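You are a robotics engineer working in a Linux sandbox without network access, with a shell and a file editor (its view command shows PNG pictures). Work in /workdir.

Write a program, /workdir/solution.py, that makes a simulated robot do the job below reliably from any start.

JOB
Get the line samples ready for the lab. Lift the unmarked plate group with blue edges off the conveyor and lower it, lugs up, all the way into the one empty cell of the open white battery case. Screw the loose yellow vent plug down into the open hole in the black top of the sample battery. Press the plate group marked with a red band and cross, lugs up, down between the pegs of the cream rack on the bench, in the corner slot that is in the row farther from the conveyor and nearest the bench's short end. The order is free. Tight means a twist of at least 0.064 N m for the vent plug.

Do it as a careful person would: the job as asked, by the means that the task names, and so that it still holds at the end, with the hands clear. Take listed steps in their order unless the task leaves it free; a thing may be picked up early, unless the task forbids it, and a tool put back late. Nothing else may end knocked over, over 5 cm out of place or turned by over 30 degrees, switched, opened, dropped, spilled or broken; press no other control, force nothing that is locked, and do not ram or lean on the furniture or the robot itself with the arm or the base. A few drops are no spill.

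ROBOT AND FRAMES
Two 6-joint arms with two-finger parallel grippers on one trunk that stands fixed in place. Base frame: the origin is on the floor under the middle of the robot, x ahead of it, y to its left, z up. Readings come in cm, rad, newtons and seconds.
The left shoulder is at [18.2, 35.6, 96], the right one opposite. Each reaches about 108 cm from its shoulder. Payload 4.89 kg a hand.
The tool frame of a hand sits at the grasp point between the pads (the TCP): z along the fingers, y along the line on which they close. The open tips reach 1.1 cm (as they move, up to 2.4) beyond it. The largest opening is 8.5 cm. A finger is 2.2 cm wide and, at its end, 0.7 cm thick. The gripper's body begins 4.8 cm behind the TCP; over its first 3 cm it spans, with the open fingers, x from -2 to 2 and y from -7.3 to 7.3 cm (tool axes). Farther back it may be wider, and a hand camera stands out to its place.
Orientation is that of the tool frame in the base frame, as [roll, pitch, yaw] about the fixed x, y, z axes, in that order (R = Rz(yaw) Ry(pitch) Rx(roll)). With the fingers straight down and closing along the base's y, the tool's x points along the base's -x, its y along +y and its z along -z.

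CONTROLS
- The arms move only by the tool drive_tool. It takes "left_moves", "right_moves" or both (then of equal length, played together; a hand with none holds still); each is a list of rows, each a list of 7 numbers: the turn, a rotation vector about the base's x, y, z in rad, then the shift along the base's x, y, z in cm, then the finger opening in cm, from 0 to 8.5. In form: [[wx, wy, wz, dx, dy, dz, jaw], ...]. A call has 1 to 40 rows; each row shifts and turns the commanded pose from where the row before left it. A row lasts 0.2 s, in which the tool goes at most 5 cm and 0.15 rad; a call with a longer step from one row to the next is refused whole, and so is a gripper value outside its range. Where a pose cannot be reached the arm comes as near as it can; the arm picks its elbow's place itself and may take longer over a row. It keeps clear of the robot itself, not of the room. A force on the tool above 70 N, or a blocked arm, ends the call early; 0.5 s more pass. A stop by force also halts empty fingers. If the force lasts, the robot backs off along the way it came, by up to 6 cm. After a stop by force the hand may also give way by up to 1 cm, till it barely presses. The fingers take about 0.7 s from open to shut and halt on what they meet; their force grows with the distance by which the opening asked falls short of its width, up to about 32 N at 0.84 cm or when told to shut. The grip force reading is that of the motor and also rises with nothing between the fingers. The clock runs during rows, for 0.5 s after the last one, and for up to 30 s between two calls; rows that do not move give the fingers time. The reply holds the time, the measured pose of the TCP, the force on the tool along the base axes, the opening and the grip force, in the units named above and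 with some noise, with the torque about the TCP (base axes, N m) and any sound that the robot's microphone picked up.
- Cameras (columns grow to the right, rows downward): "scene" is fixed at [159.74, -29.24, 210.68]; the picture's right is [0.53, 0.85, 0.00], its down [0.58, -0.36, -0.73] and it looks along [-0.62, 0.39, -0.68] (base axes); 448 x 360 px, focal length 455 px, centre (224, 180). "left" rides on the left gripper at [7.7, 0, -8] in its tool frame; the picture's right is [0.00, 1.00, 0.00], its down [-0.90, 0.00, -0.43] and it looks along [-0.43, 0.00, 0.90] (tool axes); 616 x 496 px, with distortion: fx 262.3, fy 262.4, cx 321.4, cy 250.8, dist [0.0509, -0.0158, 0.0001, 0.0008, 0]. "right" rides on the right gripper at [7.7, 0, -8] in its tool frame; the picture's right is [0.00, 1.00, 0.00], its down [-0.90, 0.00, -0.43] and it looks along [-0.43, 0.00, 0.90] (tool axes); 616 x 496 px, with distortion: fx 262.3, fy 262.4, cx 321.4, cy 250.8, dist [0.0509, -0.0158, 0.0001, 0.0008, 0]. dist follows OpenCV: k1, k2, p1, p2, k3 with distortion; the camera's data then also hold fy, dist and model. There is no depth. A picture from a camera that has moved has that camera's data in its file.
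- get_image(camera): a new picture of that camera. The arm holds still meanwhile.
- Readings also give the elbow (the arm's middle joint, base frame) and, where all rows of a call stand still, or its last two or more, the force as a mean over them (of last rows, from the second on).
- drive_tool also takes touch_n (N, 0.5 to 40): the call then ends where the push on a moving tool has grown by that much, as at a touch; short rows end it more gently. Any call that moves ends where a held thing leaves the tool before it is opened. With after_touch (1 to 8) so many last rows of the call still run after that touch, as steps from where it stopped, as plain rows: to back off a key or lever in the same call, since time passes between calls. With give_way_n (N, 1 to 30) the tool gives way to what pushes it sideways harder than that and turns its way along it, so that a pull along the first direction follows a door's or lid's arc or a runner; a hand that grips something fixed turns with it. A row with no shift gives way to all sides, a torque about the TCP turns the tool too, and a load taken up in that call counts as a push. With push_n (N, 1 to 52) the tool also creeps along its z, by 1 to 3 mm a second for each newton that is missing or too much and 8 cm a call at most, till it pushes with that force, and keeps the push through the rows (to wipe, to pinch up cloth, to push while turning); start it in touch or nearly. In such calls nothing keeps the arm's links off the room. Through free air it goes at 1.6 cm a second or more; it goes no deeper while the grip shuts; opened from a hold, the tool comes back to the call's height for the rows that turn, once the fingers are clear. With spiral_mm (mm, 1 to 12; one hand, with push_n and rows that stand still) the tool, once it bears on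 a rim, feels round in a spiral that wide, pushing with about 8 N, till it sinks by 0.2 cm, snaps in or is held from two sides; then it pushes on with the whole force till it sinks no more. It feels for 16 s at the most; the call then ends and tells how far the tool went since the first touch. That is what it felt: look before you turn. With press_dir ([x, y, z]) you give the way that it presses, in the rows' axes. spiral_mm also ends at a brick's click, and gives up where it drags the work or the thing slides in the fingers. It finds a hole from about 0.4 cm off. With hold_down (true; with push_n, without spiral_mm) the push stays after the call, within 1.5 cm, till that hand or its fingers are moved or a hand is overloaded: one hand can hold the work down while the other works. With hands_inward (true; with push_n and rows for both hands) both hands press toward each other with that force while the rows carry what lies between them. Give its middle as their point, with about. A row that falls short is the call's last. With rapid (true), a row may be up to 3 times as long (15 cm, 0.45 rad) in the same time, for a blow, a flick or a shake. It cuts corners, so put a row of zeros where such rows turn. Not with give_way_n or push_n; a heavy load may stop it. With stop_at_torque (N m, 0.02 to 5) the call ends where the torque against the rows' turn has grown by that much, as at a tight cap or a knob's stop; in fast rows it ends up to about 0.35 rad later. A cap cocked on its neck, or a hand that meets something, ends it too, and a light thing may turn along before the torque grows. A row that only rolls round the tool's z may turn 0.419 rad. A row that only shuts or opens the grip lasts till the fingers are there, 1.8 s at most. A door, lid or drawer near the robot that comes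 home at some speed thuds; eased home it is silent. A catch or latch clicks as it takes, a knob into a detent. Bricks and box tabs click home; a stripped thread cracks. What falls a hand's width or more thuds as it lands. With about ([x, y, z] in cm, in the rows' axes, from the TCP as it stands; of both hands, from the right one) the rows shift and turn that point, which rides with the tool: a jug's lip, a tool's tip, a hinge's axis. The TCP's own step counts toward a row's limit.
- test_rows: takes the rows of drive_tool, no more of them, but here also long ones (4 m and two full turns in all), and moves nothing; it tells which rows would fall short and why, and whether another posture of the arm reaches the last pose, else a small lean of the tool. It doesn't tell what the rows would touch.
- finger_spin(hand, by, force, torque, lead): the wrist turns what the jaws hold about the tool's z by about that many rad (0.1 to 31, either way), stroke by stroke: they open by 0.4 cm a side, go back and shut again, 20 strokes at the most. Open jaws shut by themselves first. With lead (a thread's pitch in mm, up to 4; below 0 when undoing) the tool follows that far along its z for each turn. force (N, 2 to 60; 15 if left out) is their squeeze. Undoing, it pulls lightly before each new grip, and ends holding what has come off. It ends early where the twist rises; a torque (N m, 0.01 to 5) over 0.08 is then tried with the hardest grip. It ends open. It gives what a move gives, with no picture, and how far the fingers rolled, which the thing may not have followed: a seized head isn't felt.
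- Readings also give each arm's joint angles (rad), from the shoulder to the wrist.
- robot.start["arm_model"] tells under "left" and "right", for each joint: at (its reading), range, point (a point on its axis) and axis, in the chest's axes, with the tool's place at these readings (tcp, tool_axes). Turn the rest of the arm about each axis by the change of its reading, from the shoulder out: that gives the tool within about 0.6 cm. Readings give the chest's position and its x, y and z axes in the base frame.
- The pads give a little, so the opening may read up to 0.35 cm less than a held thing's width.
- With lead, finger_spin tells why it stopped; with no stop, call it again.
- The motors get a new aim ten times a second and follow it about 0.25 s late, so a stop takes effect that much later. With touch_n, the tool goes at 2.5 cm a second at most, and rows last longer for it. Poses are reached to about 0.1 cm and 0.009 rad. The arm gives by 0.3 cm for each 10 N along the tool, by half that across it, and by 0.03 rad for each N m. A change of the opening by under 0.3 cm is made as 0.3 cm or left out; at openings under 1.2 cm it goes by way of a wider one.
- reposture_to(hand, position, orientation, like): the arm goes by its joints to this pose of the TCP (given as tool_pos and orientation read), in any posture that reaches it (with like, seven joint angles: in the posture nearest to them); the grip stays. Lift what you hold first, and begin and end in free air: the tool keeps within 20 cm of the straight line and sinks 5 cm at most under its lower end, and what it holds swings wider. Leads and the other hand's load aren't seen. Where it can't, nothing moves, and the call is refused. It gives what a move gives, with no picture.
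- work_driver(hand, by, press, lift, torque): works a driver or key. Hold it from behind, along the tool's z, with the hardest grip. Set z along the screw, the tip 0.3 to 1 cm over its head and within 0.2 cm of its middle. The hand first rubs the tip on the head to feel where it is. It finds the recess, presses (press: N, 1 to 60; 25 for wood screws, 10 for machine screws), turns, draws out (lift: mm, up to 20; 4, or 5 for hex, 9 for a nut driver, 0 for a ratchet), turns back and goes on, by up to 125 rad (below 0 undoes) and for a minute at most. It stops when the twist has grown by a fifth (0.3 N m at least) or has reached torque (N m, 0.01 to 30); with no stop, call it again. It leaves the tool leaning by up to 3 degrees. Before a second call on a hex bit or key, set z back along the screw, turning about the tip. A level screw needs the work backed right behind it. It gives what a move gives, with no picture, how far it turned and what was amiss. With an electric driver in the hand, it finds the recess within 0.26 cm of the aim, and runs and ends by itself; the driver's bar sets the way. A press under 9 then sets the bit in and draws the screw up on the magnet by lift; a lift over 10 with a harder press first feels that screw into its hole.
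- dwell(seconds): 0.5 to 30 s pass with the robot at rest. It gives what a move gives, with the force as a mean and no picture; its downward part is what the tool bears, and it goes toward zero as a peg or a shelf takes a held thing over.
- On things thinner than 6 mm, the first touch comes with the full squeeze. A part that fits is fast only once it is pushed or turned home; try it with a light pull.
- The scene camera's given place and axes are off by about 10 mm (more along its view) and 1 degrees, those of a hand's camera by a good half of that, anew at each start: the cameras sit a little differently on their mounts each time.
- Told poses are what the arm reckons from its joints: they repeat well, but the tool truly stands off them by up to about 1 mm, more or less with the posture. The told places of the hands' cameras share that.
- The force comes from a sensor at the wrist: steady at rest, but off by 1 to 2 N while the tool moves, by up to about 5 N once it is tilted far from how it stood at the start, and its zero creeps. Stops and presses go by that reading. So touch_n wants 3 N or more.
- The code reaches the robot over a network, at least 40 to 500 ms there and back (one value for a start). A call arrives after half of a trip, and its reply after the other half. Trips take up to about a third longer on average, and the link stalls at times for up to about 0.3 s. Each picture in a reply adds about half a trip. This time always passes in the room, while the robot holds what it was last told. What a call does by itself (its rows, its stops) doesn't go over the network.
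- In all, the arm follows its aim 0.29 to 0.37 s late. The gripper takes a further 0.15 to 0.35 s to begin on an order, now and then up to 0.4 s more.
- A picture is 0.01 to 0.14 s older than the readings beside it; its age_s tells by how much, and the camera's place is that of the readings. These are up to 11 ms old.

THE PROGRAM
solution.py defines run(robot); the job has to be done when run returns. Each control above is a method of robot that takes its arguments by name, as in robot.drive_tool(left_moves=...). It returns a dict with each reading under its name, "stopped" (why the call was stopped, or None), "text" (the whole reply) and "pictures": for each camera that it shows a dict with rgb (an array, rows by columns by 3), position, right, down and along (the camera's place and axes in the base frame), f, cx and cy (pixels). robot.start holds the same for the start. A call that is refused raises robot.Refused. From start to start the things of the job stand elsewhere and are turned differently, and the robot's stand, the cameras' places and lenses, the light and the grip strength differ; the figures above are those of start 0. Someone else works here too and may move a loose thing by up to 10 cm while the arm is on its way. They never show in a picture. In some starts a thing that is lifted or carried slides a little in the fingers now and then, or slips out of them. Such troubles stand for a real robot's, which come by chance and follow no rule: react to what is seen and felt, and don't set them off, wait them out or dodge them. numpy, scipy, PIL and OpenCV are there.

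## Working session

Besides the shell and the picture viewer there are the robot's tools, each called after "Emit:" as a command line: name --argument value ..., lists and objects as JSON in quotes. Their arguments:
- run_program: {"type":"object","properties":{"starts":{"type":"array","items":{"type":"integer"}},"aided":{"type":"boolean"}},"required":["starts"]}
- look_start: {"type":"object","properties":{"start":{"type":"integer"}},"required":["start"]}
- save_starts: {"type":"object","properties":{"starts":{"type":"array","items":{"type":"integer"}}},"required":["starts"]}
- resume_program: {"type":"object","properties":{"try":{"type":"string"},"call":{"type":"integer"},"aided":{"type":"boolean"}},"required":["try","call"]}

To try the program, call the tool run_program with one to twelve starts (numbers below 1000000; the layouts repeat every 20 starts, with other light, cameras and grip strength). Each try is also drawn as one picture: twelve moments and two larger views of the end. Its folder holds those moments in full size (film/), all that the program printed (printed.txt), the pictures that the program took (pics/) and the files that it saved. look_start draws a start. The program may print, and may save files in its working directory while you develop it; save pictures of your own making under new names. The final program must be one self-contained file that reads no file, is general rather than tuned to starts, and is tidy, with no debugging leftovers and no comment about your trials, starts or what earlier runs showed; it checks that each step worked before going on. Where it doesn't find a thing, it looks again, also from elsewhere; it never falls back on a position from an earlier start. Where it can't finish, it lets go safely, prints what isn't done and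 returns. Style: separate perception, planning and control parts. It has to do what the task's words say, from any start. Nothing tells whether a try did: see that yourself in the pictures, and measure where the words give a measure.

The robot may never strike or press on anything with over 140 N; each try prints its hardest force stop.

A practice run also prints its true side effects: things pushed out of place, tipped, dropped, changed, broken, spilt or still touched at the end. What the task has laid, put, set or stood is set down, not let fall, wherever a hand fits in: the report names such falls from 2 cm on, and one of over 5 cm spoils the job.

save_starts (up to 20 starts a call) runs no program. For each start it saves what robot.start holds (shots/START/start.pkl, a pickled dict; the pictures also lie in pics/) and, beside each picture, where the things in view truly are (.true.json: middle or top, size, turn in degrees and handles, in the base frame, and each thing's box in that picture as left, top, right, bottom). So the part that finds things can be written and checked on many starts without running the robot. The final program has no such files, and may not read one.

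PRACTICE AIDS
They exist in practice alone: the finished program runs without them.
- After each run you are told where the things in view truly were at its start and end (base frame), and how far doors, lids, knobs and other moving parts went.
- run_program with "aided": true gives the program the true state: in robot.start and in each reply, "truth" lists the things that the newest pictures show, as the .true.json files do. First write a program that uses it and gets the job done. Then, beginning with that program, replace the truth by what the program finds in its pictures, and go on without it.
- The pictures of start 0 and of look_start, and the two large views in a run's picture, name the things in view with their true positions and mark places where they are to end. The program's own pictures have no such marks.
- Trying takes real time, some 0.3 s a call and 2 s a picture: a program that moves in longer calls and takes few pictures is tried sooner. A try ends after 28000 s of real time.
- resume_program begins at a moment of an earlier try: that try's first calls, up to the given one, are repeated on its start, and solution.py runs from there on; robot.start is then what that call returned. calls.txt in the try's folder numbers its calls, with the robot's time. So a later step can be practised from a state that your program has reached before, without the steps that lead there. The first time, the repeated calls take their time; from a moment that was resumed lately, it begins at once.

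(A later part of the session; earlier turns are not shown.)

```bash
cd /workdir; cat dev/s1_geom.py dev/s2a_cam.py dev/s2b_fit.py
```

```text
"""Gets the line samples ready for the lab.

The program has four parts: the sizes of the things and of the robot, perception, planning and control.
The job at the end of the file puts them together. Lengths are in cm, angles in degrees, forces in N.
"""
import itertools
from contextlib import contextmanager, suppress
from dataclasses import dataclass, field, replace
from functools import cache, cached_property

import cv2
import numpy as np
from scipy.ndimage import gaussian_filter, maximum_filter
from scipy.optimize import least_squares
from scipy.sparse.csgraph import dijkstra
from scipy.spatial.distance import cdist
from scipy.spatial.transform import Rotation

# ======================================================================================================
# Sizes and small helpers
# ======================================================================================================

UP = np.array([0.0, 0.0, 1.0])
BENCH_Z, BELT_Z = 90.0, 92.0

GROUP = np.array([11.8, 3.8, 13.3])          # body of a plate group: length, thickness, height
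LUG_X, LUG_WIDTH, LUG_HEIGHT = 4.35, 1.2, 1.8
CASE = np.array([27.7, 12.9, 16.0])
CASE_FLOOR, CELLS, PITCH = 0.4, 6, 4.54      # the vent holes have the pitch of the cells
BATTERY = np.array([28.4, 13.7, 17.4])
PLUG_RADIUS, PLUG_HEIGHT = 1.35, 1.6
RACK, RACK_PLATE = np.array([36.4, 31.2, 5.6]), 0.8
THREAD_LEAD = 0.4
RIM_Z, PEG_Z = BENCH_Z + CASE[2], BENCH_Z + RACK[2]


class Trouble(Exception):
    """A step did not work out; the message says what was seen or felt."""


class DeadEnd(Trouble):
    """A trouble that doing the same again at once would not cure."""


@contextmanager
def attempting(what):
    """Prints a trouble and goes on after the block."""
    try:
        yield
    except Trouble as trouble:
        print(f'Trying to {what}: {trouble}.')


def direction(heading):
    a = np.radians(heading)
    return np.array([np.cos(a), np.sin(a), 0.0])


def bearing(vector):
    return float(np.degrees(np.arctan2(vector[1], vector[0])))


def wrap(angle, period=360.0):
    return (angle + period / 2) % period - period / 2


def turn(heading):
    return Rotation.from_euler('z', heading, degrees=True).as_matrix()


def pitched(heading, pitch):
    return Rotation.from_euler('ZY', [heading, pitch], degrees=True).as_matrix()


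def at_height(point, z):
    return np.array([point[0], point[1], z], float)


def sind(angle):
    return np.sin(np.radians(angle))


def cosd(angle):
    return np.cos(np.radians(angle))


@dataclass
class Pose:
    """A tool pose whose fingers close level: they lean from straight down by `tilt` toward `heading`."""
    point: np.ndarray
    heading: float
    tilt: float

    @classmethod
    def of(cls, point, axes, near_heading):
        heading = near_heading + wrap(bearing(axes[:, 1]) - 90 - near_heading)
        return cls(point, heading, float(np.degrees(np.arctan2(axes[:, 2] @ direction(heading), -axes[2, 2]))))

    @property
    def axes(self):
        return pitched(self.heading, 180 - self.tilt)

    def shifted(self, shift):
        return replace(self, point=self.point + shift)

    def drawn_back(self, distance):
        return self.shifted(-distance * self.axes[:, 2])

    def turned_about(self, centre, angle):
        return Pose(centre + turn(angle) @ (self.point - centre), self.heading + angle, self.tilt)


@dataclass
class Box:
    """A box: the middle of its foot, the heading of its first side, its size, its corners' radius and how it leans."""
    foot: np.ndarray
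    heading: float
    size: np.ndarray
    rounding: float = 0.0
    lean: np.ndarray = field(default_factory=lambda: np.eye(3))

    @classmethod
    def of(cls, foot, axes, size):
        heading = bearing(axes[:, 1]) - 90
        return cls(foot, heading, size, lean=turn(-heading) @ axes)

    @classmethod
    def around(cls, middle, axes, size):
        return cls.of(middle - axes[:, 2] * size[2] / 2, axes, size)

    @property
    def axes(self):
        return turn(self.heading) @ self.lean

    @property
    def middle(self):
        return self.point(0, 0, self.size[2] / 2)

    @property
    def bottom(self):
        return self.middle[2] - np.abs(self.axes[2]) @ self.size / 2

    @property
    def tilt(self):
        return float(np.degrees(np.arccos(np.clip(self.lean[2, 2], -1, 1))))

    @property
    def end_for_end(self):
        return Box.around(self.middle, self.axes * [-1, 1, -1], self.size)

    def point(self, x, y=0.0, z=0.0):
        return self.foot + self.axes @ [x, y, z]

    def shifted(self, shift):
        return replace(self, foot=self.foot + shift)

    def facing(self, heading):
        spin = turn(heading - self.heading)
        return replace(self, heading=heading, lean=spin.T @ self.lean @ spin)

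    def distance(self, points):
        d = np.abs((points - self.foot) @ self.axes - [0, 0, self.size[2] / 2]) - np.asarray(self.size) / 2
        flat = d[..., :2] + self.rounding
        flat = np.linalg.norm(np.maximum(flat, 0), axis=-1) + np.minimum(flat.max(axis=-1), 0) - self.rounding
        return np.hypot(np.maximum(flat, 0), np.maximum(d[..., 2], 0)) + np.minimum(np.maximum(flat, d[..., 2]), 0)

    def clearance(self, obstacles):
        shares = np.array(list(itertools.product(np.linspace(-0.5, 0.5, 5), (-0.5, 0.5), np.linspace(0, 1, 5))))
        return min(obstacle.distance(self.foot + shares * self.size @ self.axes.T).min() for obstacle in obstacles)


# ======================================================================================================
# Perception: pictures and camera mounts
# ======================================================================================================

class View:
    """One picture of a hand camera, with the camera's place corrected by the measured mount."""

    def __init__(self, picture, gap):
        self.rgb = np.ascontiguousarray(picture['rgb'], np.uint8)
        self.told_place = np.array(picture['position'], float)
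        self.told_axes = Rotation.from_matrix(
            np.array([picture['right'], picture['down'], picture['along']]).T).as_matrix()
        self.lens = np.array([[picture['f'], 0, picture['cx'] - 0.5],
                              [0, picture.get('fy', picture['f']), picture['cy'] - 0.5], [0, 0, 1]])
        self.distortion = np.array(picture.get('dist', np.zeros(5)), float)
        self.free = free_of_fingers(self.rgb.shape[:2], gap)
        self.layers = {}
        self.mount(np.zeros(6))

    def mount(self, error):
        self.axes = self.told_axes @ Rotation.from_rotvec(error[:3]).as_matrix()
        self.place = self.told_place + self.told_axes @ error[3:]

    def normalised(self, pixels):
        flat = cv2.undistortPoints(np.asarray(pixels, float).reshape(-1, 1, 2), self.lens, self.distortion)
        return np.c_[flat.reshape(-1, 2), np.ones(len(flat))]

    def project(self, points):
        """Pixels of points; what lies behind or far beside the camera comes out far off the picture."""
        q = (points - self.place) @ self.axes
        x = q[..., :2] / np.maximum(q[..., 2:], 0.4 * np.linalg.norm(q[..., :2], axis=-1, keepdims=True) + 1e-6)
        k1, k2, p1, p2, k3 = self.distortion
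        a, b = x[..., :1], x[..., 1:]
        r2 = np.minimum(a * a + b * b, 2.6)
        x = x * (1 + r2 * (k1 + r2 * (k2 + r2 * k3))) + np.concatenate(
            [2 * p1 * a * b + p2 * (r2 + 2 * a * a), p1 * (r2 + 2 * b * b) + 2 * p2 * a * b], -1)
        return x * np.diag(self.lens)[:2] + self.lens[:2, 2]

    def sees(self, pixels):
        return sample(self.free, pixels) > 254

    def layer(self, name):
        """The picture reduced to one quality, such as its lightness or how yellow it is."""
        if name not in self.layers:
            self.layers[name] = LAYERS[name](*cv2.split(self.balanced)).astype(np.float32)
        return self.layers[name]

    @cached_property
    def balanced(self):
        """Colours from 0 to about 1, with the light surfaces made grey."""
        rgb = cv2.GaussianBlur(self.rgb.astype(np.float32), (0, 0), 0.7)
        pixels = rgb[self.free > 0][::7]
        high, low = pixels.max(1), pixels.min(1)
        plain = pixels[(low > 0.6 * high) & (high < 248) & (high > 70)]
        white = np.median(plain / plain.mean(1, keepdims=True), 0) if len(plain) > 200 else np.ones(3)
        return (rgb / white / np.clip(np.percentile(high, 90), 140, 240)).astype(np.float32)

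    @cached_property
    def features(self):
        grey = cv2.createCLAHE(2.0, (4, 4)).apply(cv2.cvtColor(self.rgb, cv2.COLOR_RGB2GRAY))
        finder = cv2.SIFT_create(1500, contrastThreshold=0.015, enable_precise_upscale=True)
        points, marks = finder.detectAndCompute(grey, cv2.erode(self.free, np.ones((15, 15), np.uint8)))
        if len(points) < 2:
            return np.zeros((0, 3)), np.zeros(0), np.zeros((0, 128))
        return (self.normalised([p.pt for p in points]), np.array([p.size for p in points]),
                np.sqrt(marks / marks.sum(1, keepdims=True)))


def relief(image, operation, width):
    return cv2.morphologyEx(image, operation, cv2.getStructuringElement(cv2.MORPH_ELLIPSE, (width, width)))


LAYERS = {
    'light': lambda r, g, b: (r + g + b) / 3,
    'dark': lambda r, g, b: 1 - (r + g + b) / 3,
    'black': lambda r, g, b: np.clip((0.55 - np.maximum(np.maximum(r, g), b)) / 0.15, 0, 1),
    'light lines': lambda r, g, b: np.clip(relief((r + g + b) / 3, cv2.MORPH_TOPHAT, 9) / 0.15, 0, 1),
    'dark spots': lambda r, g, b: np.clip(relief((r + g + b) / 3, cv2.MORPH_BLACKHAT, 25) / 0.25, 0, 1),
    'yellow': lambda r, g, b: np.clip(
        3.6 * (np.minimum(1.1 * r, g) - b - 1.2 * np.maximum(r - g, 0)) / (r + 0.1) - 0.25, 0, 1),
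    'red': lambda r, g, b: np.clip(2.5 * (r - np.maximum(g, b) - np.maximum(g - b, 0)) / (r + 0.1) - 0.2, 0, 1),
    'violet': lambda r, g, b: np.clip((0.95 * b - np.maximum(r, g) - 3 * np.maximum(g - r - 0.03 * b, 0)) / 0.18, 0, 1),
}


def sample(image, pixels):
    """Values of an image at pixels of any array shape; zero outside it."""
    flat = np.asarray(pixels, np.float32).reshape(-1, 2)
    rows = np.resize(flat, (len(flat) // 1024 + 1, 1024, 2)) if len(flat) else np.zeros((1, 1, 2), np.float32)
    return cv2.remap(image, rows, None, cv2.INTER_LINEAR).reshape(-1)[:len(flat)].reshape(np.shape(pixels)[:-1])


def free_of_fingers(shape, gap):
    """Mask of the part of a hand camera's picture that the fingers do not cover."""
    mask = np.full(shape, 255, np.uint8)
    share = np.clip(gap / 8.5, 0, 1)
    shut = np.array([(-4, 276), (38, 276), (62, 342), (125, 360), (330, 492), (330, 500), (-4, 500)])
    wide = np.array([(84, 292), (130, 292), (176, 352), (240, 376), (330, 392), (330, 500), (104, 500)])
    outline = shut + share * (wide - shut)
    for side in (-1, 1):
        cv2.fillPoly(mask, [np.round(outline * [side, 1] + [320, 0]).astype(np.int32)], 0)
    mask[425:] = 0
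    mask[[0, 1]] = mask[:, [0, 1, -2, -1]] = 0
    return cv2.erode(mask, np.ones((13, 13), np.uint8))


def off_epipolar(a, b, in_a, in_b):
    """How far, in pixels, pairs of image points are from showing one point in space."""
    base = b.place - a.place
    line_a = np.cross(in_b @ b.axes.T, base) @ a.axes
    line_b = np.cross(base, in_a @ a.axes.T) @ b.axes
    norm = np.sqrt((line_a[:, :2] ** 2).sum(1) + (line_b[:, :2] ** 2).sum(1) + 1e-9)
    return (line_b * in_b).sum(1) / norm * a.lens[0, 0]


def matches(a, b):
    (rays_a, size_a, marks_a), (rays_b, size_b, marks_b) = a.features, b.features
    if not len(rays_a) or not len(rays_b) or np.linalg.norm(a.place - b.place) < 3:
        return None
    likeness = marks_a @ marks_b.T
    i, j = np.arange(len(rays_a)), likeness.argmax(1)
    best, mutual = likeness[i, j], likeness.argmax(0)[j] == i
    likeness[i, j] = 0
    good = mutual & (1 - best < 0.64 * (1 - likeness.max(1)))
    good &= np.abs(off_epipolar(a, b, rays_a[i], rays_b[j])) < 15
    i, j = i[good], j[good]
    return a, b, rays_a[i], rays_b[j], 1 / np.hypot(1, (size_a[i] + size_b[j]) / 12)


class Camera:
    """A hand camera. It learns how it sits on its mount from features that several of its pictures share."""
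    SPREAD = np.array([0.01, 0.01, 0.01, 0.5, 0.5, 0.5])

    def __init__(self):
        self.error = np.zeros(6)

    def calibrate(self, views):
        pairs = [pair for a, b in itertools.combinations(views, 2) if (pair := matches(a, b)) and len(pair[2]) > 5]

        def misfit(error):
            for view in views:
                view.mount(error)
            return np.concatenate([off_epipolar(*pair[:4]) * pair[4] for pair in pairs] + [0.3 * error / self.SPREAD])

        for tolerance in (3.0, 1.0, 0.3):
            self.error = least_squares(misfit, self.error, loss='cauchy', f_scale=tolerance, x_scale=self.SPREAD).x
        misfit(self.error)


# ======================================================================================================
# Perception: finding things from above, and fitting their edges
# ======================================================================================================

class Ground:
    """A patch of the room seen from above, onto which the pictures are laid at a given height."""
    CELL = 0.25

    def __init__(self, views, low=(15, -80), high=(135, 90)):
        self.views, self.low = views, np.array(low, float)
        self.grid = np.stack(np.meshgrid(*(np.arange(a, b, self.CELL) for a, b in zip(low, high))), -1)

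    def evidence(self, layer, *levels):
        """How well the pictures agree that a quality is there; what few pictures see counts for less."""
        total, count = np.zeros((2, *self.grid.shape[:2]), np.float32)
        for view, z in itertools.product(self.views, levels):
            points = np.dstack([self.grid, np.full(self.grid.shape[:2], z)])
            pixels = view.project(points)
            seen = view.sees(pixels) & (np.linalg.norm(points - view.place, axis=-1) < 75)
            total += seen * np.sqrt(sample(view.layer(layer), pixels).clip(0))
            count += seen
        return (total / (count + 0.3 * len(levels))) ** 2

    def stencil(self, patches, heading, radius):
        """Patches (x, y, length, width, weight) as a kernel; each weight is spread over its patch."""
        n = int(radius / self.CELL) + 1
        local = np.stack(np.meshgrid(*[np.arange(-n, n + 1) * self.CELL] * 2), -1) @ turn(heading)[:2, :2]
        kernel = np.zeros(local.shape[:2], np.float32)
        for x, y, length, width, weight in patches:
            inside = np.clip((np.array([length, width]) / 2 - np.abs(local - [x, y])) / self.CELL + 0.5, 0, 1).prod(-1)
            kernel += weight * inside / inside.sum()
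        return kernel

    def search(self, clues, headings, count=3, apart=3.0):
        """The best places (score, point, heading) for clues, which are pairs of an evidence map and patches."""
        radius = max(np.hypot(abs(x) + a / 2, abs(y) + b / 2) for _, patches in clues for x, y, a, b, _ in patches)
        best, angle = np.full((2, *self.grid.shape[:2]), -9.0)
        for heading in headings:
            score = sum(cv2.filter2D(image, -1, self.stencil(patches, heading, radius), borderType=cv2.BORDER_CONSTANT)
                        for image, patches in clues)
            angle[score > best] = heading
            best = np.maximum(best, score)
        places = []
        for _ in range(count):
            peak = np.unravel_index(best.argmax(), best.shape)
            places.append((float(best[peak]), self.grid[peak], float(angle[peak])))
            best[np.linalg.norm(self.grid - self.grid[peak], axis=-1) < apart] = -9.0
        return places


@dataclass
class Edges:
    """Sample points on edges of a thing, in its own frame, that show as a step or a line in one layer."""
    layer: str
    points: np.ndarray
    tangents: np.ndarray
    inward: np.ndarray      # toward the side where the layer is high
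    faces: np.ndarray       # two normals: the edge shows where the first faces the camera and the second does not
    line_width: float = 0.0


def edges(layer, segments, spacing=0.5, line_width=0.0):
    """Edges from segments (start, end, inward, shown face, hidden face)."""
    rows = []
    for a, b, *rest in (np.array(segment, float) for segment in segments):
        count = max(1, int(np.linalg.norm(b - a) / spacing))
        rows += [[a + (b - a) * (k + 0.5) / count, (b - a) / np.linalg.norm(b - a), *rest] for k in range(count)]
    rows = np.array(rows)
    return Edges(layer, rows[:, 0], rows[:, 1], rows[:, 2], rows[:, 3:], line_width)


def mirrored(segments):
    """The segments with their mirror images in x and y."""
    return [np.array(segment) * [x, y, 1] for segment in segments for x in (-1, 1) for y in (-1, 1)]


def box_outline(low, high, keep):
    """The edges of a box whose shown and hidden face `keep` accepts."""
    corners, segments = np.array([low, high], float), []
    for (i, j), first, second in itertools.product(itertools.permutations(range(3), 2), (0, 1), (0, 1)):
        a, b = corners.copy()
        a[i] = b[i] = corners[first, i]
        a[j] = b[j] = corners[second, j]
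        faces = (2 * first - 1) * np.eye(3)[i], (2 * second - 1) * np.eye(3)[j]
        if keep(*faces):
            segments.append((a, b, -faces[0] - faces[1], *faces))
    return segments


def painted(corners):
    """The edges of a convex patch on a level face."""
    corners = np.array(corners, float)
    return [(a, b, corners.mean(0) - (a + b) / 2, UP, -UP) for a, b in zip(corners, np.roll(corners, -1, 0))]


def rectangle(length, width, z):
    return [(x * length / 2, y * width / 2, z) for x, y in ((-1, -1), (1, -1), (1, 1), (-1, 1))]


def cylinder_outline(x, y, radius, height, foot=0.0):
    segments = []
    for angle, (z, cap) in itertools.product(range(0, 360, 15), ((foot, -UP), (foot + height, UP))):
        out, across = direction(angle), 0.1 * direction(angle + 90)
        middle = np.array([x, y, z]) + radius * out
        segments += [(middle - across, middle + across, -out - cap, *faces) for faces in ((out, cap), (cap, out))]
    return segments


@dataclass
class Fit:
    point: np.ndarray
    axes: np.ndarray
    score: float            # near 1 where the edges that should show do so, near 0 where none does
    weakest: float          # the same for the part of the model that agrees least
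    samples: int

    def box(self, size):
        return Box.of(self.point, self.axes, size)


PROFILE = np.linspace(-1, 1, 81)


def nudged(point, axes, step, pivot):
    """A pose after a step (x, y, z, and turns about x, y, z in degrees) in its own frame."""
    turned = axes @ Rotation.from_rotvec(step[3:], degrees=True).as_matrix()
    return point + axes @ step[:3] + (axes - turned) @ pivot, turned


def probe(view, part, point, axes, spans, pivot, screens):
    """Edge strength across each visible sample, and how far along that profile a step of the pose moves it."""
    world = point + part.points @ axes.T
    toward = view.place - world
    distance = np.linalg.norm(toward, axis=1)
    facing = np.einsum('nkj,nj->nk', part.faces @ axes.T, toward) / distance[:, None]
    flat = (part.faces[:, 0] == -part.faces[:, 1]).all(1)
    pixels = view.project(world)
    shown = (facing[:, 0] > 0.25 * flat) & (facing[:, 1] < 0) & view.sees(pixels) & (distance < 70)
    for screen in screens:
        sight = world[:, None] + toward[:, None] * np.linspace(0.04, 0.9, 16)[:, None]
        shown &= screen.distance(sight.reshape(-1, 3)).reshape(len(world), -1).min(1) > 0
    if not shown.any():
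        return None
    local, world, pixels, scale = part.points[shown], world[shown], pixels[shown], view.lens[0, 0] / distance[shown]
    run = view.project(world + 0.05 * part.tangents[shown] @ axes.T) - pixels
    run /= np.linalg.norm(run, axis=1, keepdims=True) + 1e-9
    across = run[:, ::-1] * [1, -1]
    across *= np.sign(((view.project(world + 0.05 * part.inward[shown] @ axes.T) - pixels) * across).sum(1))[:, None]
    moves = np.zeros((len(world), 6))
    for k in np.flatnonzero(spans):
        moved, turned = nudged(point, axes, 0.01 * np.eye(6)[k], pivot)
        moves[:, k] = ((view.project(moved + local @ turned.T) - pixels) * across).sum(1) / 0.01
    extent = np.maximum(np.abs(moves) @ spans, 4.0)
    blur = np.maximum(np.maximum(extent / 14, 1.0), 0.04 * scale)

    def values(offset):
        centres = pixels[:, None] + (PROFILE * extent[:, None] + offset[:, None])[..., None] * across[:, None]
        spread = (0.12 * scale).clip(1.0, 4.0)[:, None, None] * run[:, None]
        return sum(sample(view.layer(part.layer), centres + k * spread) for k in (-1, 0, 1)) / 3

    if part.line_width:
        half = np.maximum(part.line_width * scale, 1.5 * blur)
        strength = values(0 * half) - (values(half) + values(-half)) / 2
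    else:
        strength = (values(blur) - values(-blur) + values(0.5 * blur) - values(-0.5 * blur)) / 1.5
    strength = strength.clip(0) * view.sees(pixels[:, None] + (PROFILE * extent[:, None])[..., None] * across[:, None])
    strength /= strength.max(1, keepdims=True) + 0.04
    return strength, moves / extent[:, None], np.sqrt(scale / 10).clip(0.5, 1.3)


def fit_edges(views, model, point, axes, spans, screens=()):
    """Moves a model, by up to about `spans`, to where its edges agree best with the pictures."""
    spans = np.array(spans, float)
    free, pivot = np.flatnonzero(spans), 0.7 * max(part.points[:, 2].max() for part in model) * UP
    ticks = np.linspace(-1, 1, 9 if len(free) < 4 else 7 if len(free) < 5 else 5)
    steps = np.zeros((len(ticks) ** len(free), 6))
    steps[:, free] = list(itertools.product(ticks, repeat=len(free)))
    while True:
        found = [(*seen, np.full(len(seen[0]), k)) for view in views for k, part in enumerate(model)
                 if (seen := probe(view, part, point, axes, spans, pivot, screens))]
        if not found:
            return Fit(point, axes, 0.0, 0.0, 0)
        strength, moves, weight, part = (np.concatenate(column) for column in zip(*found))
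        index = ((moves * spans).astype(np.float32) @ steps.T.astype(np.float32) * 40 + 40.5).astype(np.intp)
        agreement = np.take_along_axis(strength, index, 1)
        scores = weight @ agreement / weight.sum() - 0.002 * (steps ** 2).sum(1)
        best = scores.argmax()
        point, axes = nudged(point, axes, steps[best] * spans, pivot)
        if spans[:3].max() < 0.16:
            weakest = min(agreement[part == k, best].mean() for k in set(part))
            return Fit(point, axes, float(scores[best]), float(weakest), len(weight))
        spans = spans * 0.5
```

```bash
cd /workdir; cat dev/s2c_things.py dev/s2d_fallen.py
```

```text
# ======================================================================================================
# Perception: the things of the job
# ======================================================================================================

CELL_X = (np.arange(CELLS) - (CELLS - 1) / 2) * PITCH
VENT_Y = 2.27
SLOTS = [(x, y) for x in (-10.25, 10.25) for y in (-11.25, -3.75, 3.75, 11.25)]
END, SIDE = np.eye(3)[:2]


def pegs_of(slot):
    """The pegs round a slot of the rack, as (x, y, length, width)."""
    x, y = slot
    at_faces = [(x + a, y + b, 1.4, 0.6) for a in (-3.5, 3.5) for b in (-2.45, 2.45)]
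    return at_faces + [(x + a, y, 0.6, 2.2) for a in (-6.5, 6.5)]


def upright(first, second):
    return first[2] == second[2] == 0


def upper(first, second):
    return first[2] + second[2] > 0


def upper_without(face):
    return lambda first, second: upper(first, second) and not (first + second) @ face


def rim_edges(normal, offsets, half):
    """The tops of thin white walls: lines when seen from above, steps at their far side when seen at a slant."""
    out, up = cosd(30) * normal, sind(30) * UP
    walls = [(x * normal + CASE[2] * UP - half, x * normal + CASE[2] * UP + half) for x in offsets]
    return [edges('light', [(a, b, normal, out + up, out - up) for a, b in walls], line_width=0.9),
            edges('light', [(a + 0.14 * k * normal, b + 0.14 * k * normal, -k * normal - UP, UP, k * out + up)
                            for a, b in walls for k in (-1, 1)])]


PEGS = [peg for slot in SLOTS for peg in pegs_of(slot)]
SEPARATORS = mirrored([((5.85, 1.55, 0.5), (5.85, 1.55, 13), -END - SIDE, END, SIDE),
                       ((5.85, 1.55, 0.5), (5.85, 1.55, 13), -END - SIDE, 0.7 * (END + SIDE), END),
                       ((5.5, 1.6, 0.5), (5.5, 1.6, 12), END - SIDE, END, -SIDE),
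                       ((5.9, 0, 0.4), (5.9, 1.5, 0.4), UP, END, -UP),
                       ((5.8, 0, 13.6), (5.8, 1.5, 13.6), -UP, END, UP),
                       ((0, 1.5, 13.6), (3.4, 1.5, 13.6), -UP - SIDE, UP, SIDE),
                       ((0, 1.5, 13.6), (3.4, 1.5, 13.6), -UP - SIDE, SIDE, UP),
                       ((0, 1.8, 12.8), (5.2, 1.8, 12.8), UP - SIDE, SIDE, -SIDE)])
SEAMS = [((5.85 * x, y, 1), (5.85 * x, y, 12.8), SIDE, x * END, -x * END)
         for x in (-1, 1) for y in 0.68 * np.arange(-2, 3)]
PLATES = box_outline((-5.35, -1.9, 0), (5.35, 1.9, 12.3), lambda a, b: (a[1] or b[1]) and not upper(a, b))
CROSSES = mirrored([((-4, 1.85, 1.95), (4, 1.85, 10.05), UP, SIDE, -SIDE)])
BLUE_GROUP_MODEL = [edges('violet', SEPARATORS, 0.4), edges('violet', SEAMS, 1.0, 0.34)]
RED_GROUP_MODEL = [edges('violet', SEPARATORS, 0.8), edges('dark', PLATES, 0.8), edges('red', CROSSES, 1.0, 0.9),
                   edges('red', painted(rectangle(2.5, 3.5, GROUP[2])), 0.2)]
CASE_MODEL = rim_edges(END, np.r_[CELL_X - PITCH / 2, CELL_X[-1] + PITCH / 2] * 1.005, 6.1 * SIDE)
CASE_MODEL += rim_edges(SIDE, (-6.3, 6.3), 13.5 * END)
RACK_MODEL = [edges('dark', [side for x, y, a, b in pegs_of(slot) for side in box_outline(
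    (x - a / 2, y - b / 2, RACK_PLATE + 0.2), (x + a / 2, y + b / 2, RACK_PLATE + 3.6), upright)], 1.6)
    for slot in SLOTS]
PLUG_MODEL = [edges('yellow', cylinder_outline(0, 0, PLUG_RADIUS, PLUG_HEIGHT - 0.15))]
BATTERY_MODEL = [edges('dark', box_outline((-14.1, -6.8, 15.6), (14.1, 6.8, 17.3), upper_without(face)), 1.0)
                 for face in (END, SIDE)]
BATTERY_MODEL += [edges('yellow', [segment for x in CELL_X
                                   for segment in cylinder_outline(x, VENT_Y, PLUG_RADIUS, PLUG_HEIGHT, BATTERY[2])])]


def search_red_group(ground, level):
    band = [(0, 0, 2.3, 3.2, 1.0), (-3, 0, 2, 3, -0.5), (3, 0, 2, 3, -0.5)]
    body = [(-3, 0, 3, 3, 0.5), (3, 0, 3, 3, 0.5), (0, -3.2, 10, 1.5, -0.5), (0, 3.2, 10, 1.5, -0.5)]
    top = level + GROUP[2]
    clues = [(ground.evidence('red', top), band), (ground.evidence('violet', top), body)]
    return ground.search(clues, range(0, 180, 10))


def search_blue_group(ground, level):
    body = [(0, 0, 11.5, 3, 1.0), (0, -3.2, 11, 2, -0.4), (0, 3.2, 11, 2, -0.4),
            (-8, 0, 3, 3, -0.2), (8, 0, 3, 3, -0.2)]
    top = level + GROUP[2]
    clues = [(ground.evidence('violet', top - 0.3), body), (ground.evidence('red', top), [(0, 0, 3, 3, -2.0)])]
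    return ground.search(clues, range(0, 180, 10), count=4)


def search_case(ground, level):
    lines = [(x, 0, 0.5, 12.5, 0.1) for x in np.r_[CELL_X - PITCH / 2, CELL_X[-1] + PITCH / 2]]
    lines += [(0, y, 27, 0.5, 0.2) for y in (-6.3, 6.3)] + [(0, y, 27, 0.6, -0.2) for y in (-7.1, -5.5, 5.5, 7.1)]
    lines += [(x, 0, 0.6, 13, -0.15) for x in (-14.4, 14.4)]
    return ground.search([(ground.evidence('light lines', level + CASE[2]), lines)], range(0, 180, 3))


def search_rack(ground, level):
    pegs = [(x, y, a + 0.3, b + 0.3, 1 / len(PEGS)) for x, y, a, b in PEGS] + [(0, 0, *RACK[:2], -1.0)]
    return ground.search([(ground.evidence('dark spots', level + 1.5, level + 3), pegs)], range(0, 180, 3))


def search_plug(ground, level):
    disc = [(0, 0, 2, 2, 1.0)] + [(x, y, 1.5, 1.5, -0.25) for x, y in ((3, 0), (-3, 0), (0, 3), (0, -3))]
    return ground.search([(ground.evidence('yellow', level + PLUG_HEIGHT / 2), disc)], [0])


def search_battery(ground, level):
    row = [(x, VENT_Y, 2, 2, 0.2) for x in CELL_X]
    lid = [(0, -2.5, 19, 5, 0.4), (0, 5.2, 26, 2, 0.2), (-13, 0, 1.6, 5, 0.2), (13, 0, 1.6, 5, 0.2),
           (0, 8.5, 26, 2, -0.2), (0, -8.5, 26, 2, -0.2), (-16, 0, 3, 12, -0.2), (16, 0, 3, 12, -0.2)]
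    top = level + BATTERY[2]
    clues = [(ground.evidence('yellow', top + 1.0), row), (ground.evidence('black', top), lid)]
    return ground.search(clues, range(0, 360, 4))


@dataclass(frozen=True, eq=False)
class Kind:
    """What is known about a thing before it is seen."""
    name: str
    size: tuple
    level: float            # the height that it stands at unless it has been carried
    search: object
    model: list
    least_score: float
    least_part: float = 0.0
    turn_span: float = 6.0
    lean_span: float = 0.0

    @property
    def least_samples(self):
        """With fewer visible edge points than this, a picture says nothing about the thing."""
        return 6 * max(self.size) ** 0.7

    def fit(self, views, box, screens, scale=1.0):
        """What rests on its usual level is only moved and turned on that level."""
        upward = np.abs(box.axes[2]).round()
        spans = (np.r_[1.3 * (1 - upward), self.turn_span * upward] if abs(box.bottom - self.level) < 1e-6
                 else np.r_[1.3, 1.3, 1.0, self.lean_span, self.lean_span, self.turn_span])
        return fit_edges(views, self.model, box.foot, box.axes, scale * spans, screens)

    def convincing(self, fit, leniency=1.0):
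        return fit.samples >= 20 and fit.score >= self.least_score and fit.weakest * leniency >= self.least_part

    def refit(self, views, box, screens):
        """The thing's exact place if it still stands at about `box`, else None."""
        fit = self.fit(views, box, screens)
        return fit.box(self.size) if self.convincing(fit, 2.5) and np.linalg.norm(fit.point - box.foot) < 1.8 else None

    def best(self, rated_fits):
        found = [(rating * (fit.score + fit.weakest), fit) for rating, fit in rated_fits if self.convincing(fit)]
        return max(found, key=lambda pair: pair[0])[1].box(self.size) if found else None

    def find(self, views, screens):
        """The thing's place anywhere on its usual level, or None."""
        return self.best((strength, self.fit(views, Box(at_height(point, self.level), heading, self.size), screens))
                         for strength, point, heading in self.search(Ground(views), self.level))


WITH_LUGS = GROUP + LUG_HEIGHT * UP
RED_GROUP = Kind('red-marked plate group', WITH_LUGS, BENCH_Z, search_red_group, RED_GROUP_MODEL, 0.45, lean_span=7)
BLUE_GROUP = Kind('blue-edged plate group', WITH_LUGS, BELT_Z, search_blue_group, BLUE_GROUP_MODEL, 0.55, lean_span=7)
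OPEN_CASE = Kind('open case', CASE, BENCH_Z, search_case, CASE_MODEL, 0.52)
PEG_RACK = Kind('rack', RACK, BENCH_Z, search_rack, RACK_MODEL, 0.36, 0.17)
LOOSE_PLUG = Kind('loose vent plug', (2.7, 2.7, PLUG_HEIGHT), BENCH_Z, search_plug, PLUG_MODEL, 0.68, turn_span=0)
SAMPLE_BATTERY = Kind('sample battery', BATTERY + 2.3 * UP, BENCH_Z, search_battery, BATTERY_MODEL, 0.35, 0.2)


@dataclass
class Hold:
    """How a thing sits in a hand: its foot and axes in the tool frame."""
    point: np.ndarray
    axes: np.ndarray

    @classmethod
    def of(cls, point, axes, tcp, tool_axes):
        return cls((point - tcp) @ tool_axes, tool_axes.T @ axes)

    def seen_from(self, tcp, tool_axes):
        return tcp + tool_axes @ self.point, tool_axes @ self.axes

    def pose_for(self, hand, box):
        """The tool pose at which the thing stands upright as `box`."""
        axes = turn(box.heading) @ self.axes.T
        return unwound(hand, Pose.of(box.foot - axes @ self.point, axes, 0.0))


def cell_texture(views, case, x):
    """How strongly the top of a cell is striped by plates."""
    points = np.array([[case.point(x + a, y, 13.6) for a in np.arange(-1.5, 1.5, 0.1)]
                       for y in np.arange(-3, 3.1, 0.5)])
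    stripes = []
    for view in views:
        sight = view.place - points
        at_rim = (points + sight * (CASE[2] - 13.6) / sight[..., 2:] - case.foot) @ turn(case.heading)
        pixels = view.project(points)
        seen = view.sees(pixels) & (np.linalg.norm(sight, axis=-1) < 40)
        seen &= (np.abs(at_rim[..., :2] - [x, 0]) < [1.8, 5.8]).all(-1)
        light = sample(view.layer('light'), pixels)
        stripes += list(np.abs(light[:, :-6] + light[:, 6:] - 2 * light[:, 3:-3])[seen[:, :-6] & seen[:, 6:]])
    return np.mean(stripes) if len(stripes) > 30 else np.inf


def empty_cells(views, case):
    """The places along the case of the cells that show no plates."""
    texture = np.array([cell_texture(views, case, x) for x in CELL_X])
    if not np.isfinite(texture).all():
        raise Trouble('the pictures do not show all cells of the case')
    return list(CELL_X[texture < 0.32 * np.median(texture)])


def open_vents(views, battery):
    """The places along the battery of the vents that show dark, and from no side a yellow plug."""
    def most(layer, x):
        pixels = [view.project(battery.point(x, VENT_Y, BATTERY[2] + 1.2)) for view in views]
        return max(sample(view.layer(layer), pixel) * view.sees(pixel) for view, pixel in zip(views, pixels))

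    return [x for x in CELL_X if most('black', x) > 0.4 > most('yellow', x)]


def rack_slot(rack, conveyor):
    """The corner slot in the row farther from the conveyor, at the end of the bench where the robot stands."""
    x = max((-10.25, 10.25), key=lambda x: abs((rack.point(x) - conveyor.foot) @ direction(conveyor.heading)))
    y = min((-11.25, 11.25), key=lambda y: np.linalg.norm(rack.point(x, y)[:2]))
    return Box(rack.point(x, y, RACK_PLATE), rack.heading, WITH_LUGS)


# ======================================================================================================
# Perception: things that have fallen
# ======================================================================================================

class Space:
    """A block of the room above the bench, without what the known things fill."""
    CELL = 0.7

    def __init__(self, views, screens, low, high):
        self.views, self.screens, self.low = views, screens, np.array([*low, BENCH_Z - 2])
        ranges = (np.arange(a, b, self.CELL) for a, b in zip(self.low, [*high, BENCH_Z + 36]))
        self.grid = np.stack(np.meshgrid(*ranges, indexing='ij'), -1)
        self.empty = self.is_empty(self.grid)

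    def is_empty(self, points):
        return np.all([screen.distance(points) > 0.3 for screen in self.screens], axis=0)

    def evidence(self, layer):
        """High where many of the pictures show a colour."""
        total = 0
        for view in self.views:
            pixels = view.project(self.grid)
            total = total + view.sees(pixels) * sample(relief(view.layer(layer), cv2.MORPH_DILATE, 5), pixels)
        return gaussian_filter((total / len(self.views)) ** 2 * self.empty, 1.0, mode='constant')

    def values(self, evidence, points):
        cells = ((points - self.low) / self.CELL + 0.5).astype(np.intp)
        return evidence.ravel()[np.ravel_multi_index(np.moveaxis(cells, -1, 0), evidence.shape, mode='clip')]

    def peaks(self, evidence, count):
        tops = (evidence == maximum_filter(evidence, 5)) & (evidence > 0.2 * evidence.max())
        return self.grid[tops][np.argsort(-evidence[tops])[:count]]


def climb(rate, middles, random):
    """Poses (middles, axes) that `rate` likes, the best first: random ones at the middles, bettered step by step."""
    axes = Rotation.random(len(middles), random).as_matrix()
    kept = np.argsort(-rate(middles, axes))[:150]
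    middles, axes = middles[kept], axes[kept]
    for spread in np.repeat([2.0, 1.4, 1.0, 0.6, 0.3], 3):
        steps = spread * random.normal(size=(40, 6)) * (np.arange(40) > 0)[:, None]
        near = middles[:, None] + steps[:, :3], axes[:, None] @ Rotation.from_rotvec(0.14 * steps[:, 3:]).as_matrix()
        rates = rate(*near)
        middles, axes = (each[np.arange(len(kept)), rates.argmax(1)] for each in near)
    order = np.argsort(-rates.max(1))
    return middles[order], axes[order]


def find_fallen_group(kind, space):
    """A plate group in any attitude, or None. One that rests on a face is preferred to one that leans."""
    marks = [(space.evidence(layer), np.vstack(points) - kind.size[2] / 2 * UP) for layer in ('violet', 'red')
             if (points := [part.points[::3] for part in kind.model if part.layer == layer])]

    def rate(middles, axes):
        sunk = BENCH_Z - 0.7 - middles[..., 2] + np.abs(axes[..., 2, :]) @ (kind.size - LUG_HEIGHT * UP) / 2
        return sum(space.values(evidence, middles[..., None, :] + points @ axes.swapaxes(-1, -2)).mean(-1)
                   for evidence, points in marks) - 0.02 * sunk.clip(0)

    def fit(box, turns):
        return fit_edges(space.views, kind.model, box.foot, box.axes, np.r_[1.4, 1.4, 1.4, turns], space.screens)

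    random, boxes = np.random.default_rng(0), []
    blobs = space.peaks(gaussian_filter(sum(evidence for evidence, _ in marks), 5, mode='constant'), 3)
    for blob in blobs:
        for middle, axes in zip(*climb(rate, blob + random.normal(0, 3.5, (20000, 3)), random)):
            box = Box.around(middle, axes, kind.size)
            if all(np.linalg.norm(box.foot - known.foot) > 2.5 or abs(box.axes[:, 0] @ known.axes[:, 0]) < 0.95
                   for known in boxes):
                boxes.append(box)
    boxes = sorted(boxes, key=lambda box: -rate(box.middle, box.axes))[:12]
    leaning = sorted((fit(box, [10, 10, 10]) for box in boxes), key=lambda fit: -fit.score)[:3]
    rated = []
    for box in (each.box(kind.size) for each in leaning):
        upright = np.eye(3)[np.abs(box.axes[2]).argmax()]
        righting = Rotation.align_vectors([UP], [box.axes @ upright * np.sign(box.axes[2] @ upright)])[0]
        resting = Box.around(box.middle, righting.as_matrix() @ box.axes, kind.size)
        rated += [(1.0, fit(box, [6, 6, 6])), (1.1, fit(resting, 6 * upright))]
    return kind.best(rated)


def with_open_end_as_foot(plug, views):
    """The plug is a cap, dull inside. An end that no picture shows counts as half as bright as its wall."""
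    def shine(point, outward):
        seen = [(view, view.project(point)) for view in views
                if outward @ (view.place - point) > 0.2 * np.linalg.norm(view.place - point)]
        return [sample(view.layer('yellow') * view.layer('light'), pixel) for view, pixel in seen if view.sees(pixel)]

    axis = plug.axes[:, 2]
    wall = shine(plug.middle + (PLUG_RADIUS * UP if abs(axis[2]) < 0.5 else 0.8 * UP + 1.2 * END), UP) or [0.0]
    foot, top = (np.mean(shine(plug.middle + side * axis * PLUG_HEIGHT / 2, side * axis) or 0.5 * np.mean(wall))
                 for side in (-1, 1))
    return plug if foot < top else plug.end_for_end


def find_fallen_plug(kind, space):
    """The vent plug on an end or on its side, or None. One that rests on the bench is preferred."""
    attitudes, rated = [(np.eye(3), 0)] + [(pitched(heading, 90), 20) for heading in range(0, 180, 30)], []
    for peak, (axes, swing) in itertools.product(space.peaks(space.evidence('yellow'), 8), attitudes):
        box = Box.around(peak, axes, kind.size)
        starts = [(1.0, box.foot, np.ones(3))]
        if box.bottom < BENCH_Z + 2:
            starts.append((1.1, box.foot + (BENCH_Z - box.bottom) * UP, 1 - np.abs(axes[2]).round()))
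        rated += [(rating, fit_edges(space.views, kind.model, foot, axes, [*1.2 * free, swing, 0, 0], space.screens))
                  for rating, foot, free in starts]
    plug = kind.best((rating, fit) for rating, fit in rated if space.is_empty(fit.box(kind.size).middle))
    return plug and with_open_end_as_foot(plug, space.views)


def find_fallen(kind, space):
    return (find_fallen_plug if kind is LOOSE_PLUG else find_fallen_group)(kind, space)
```

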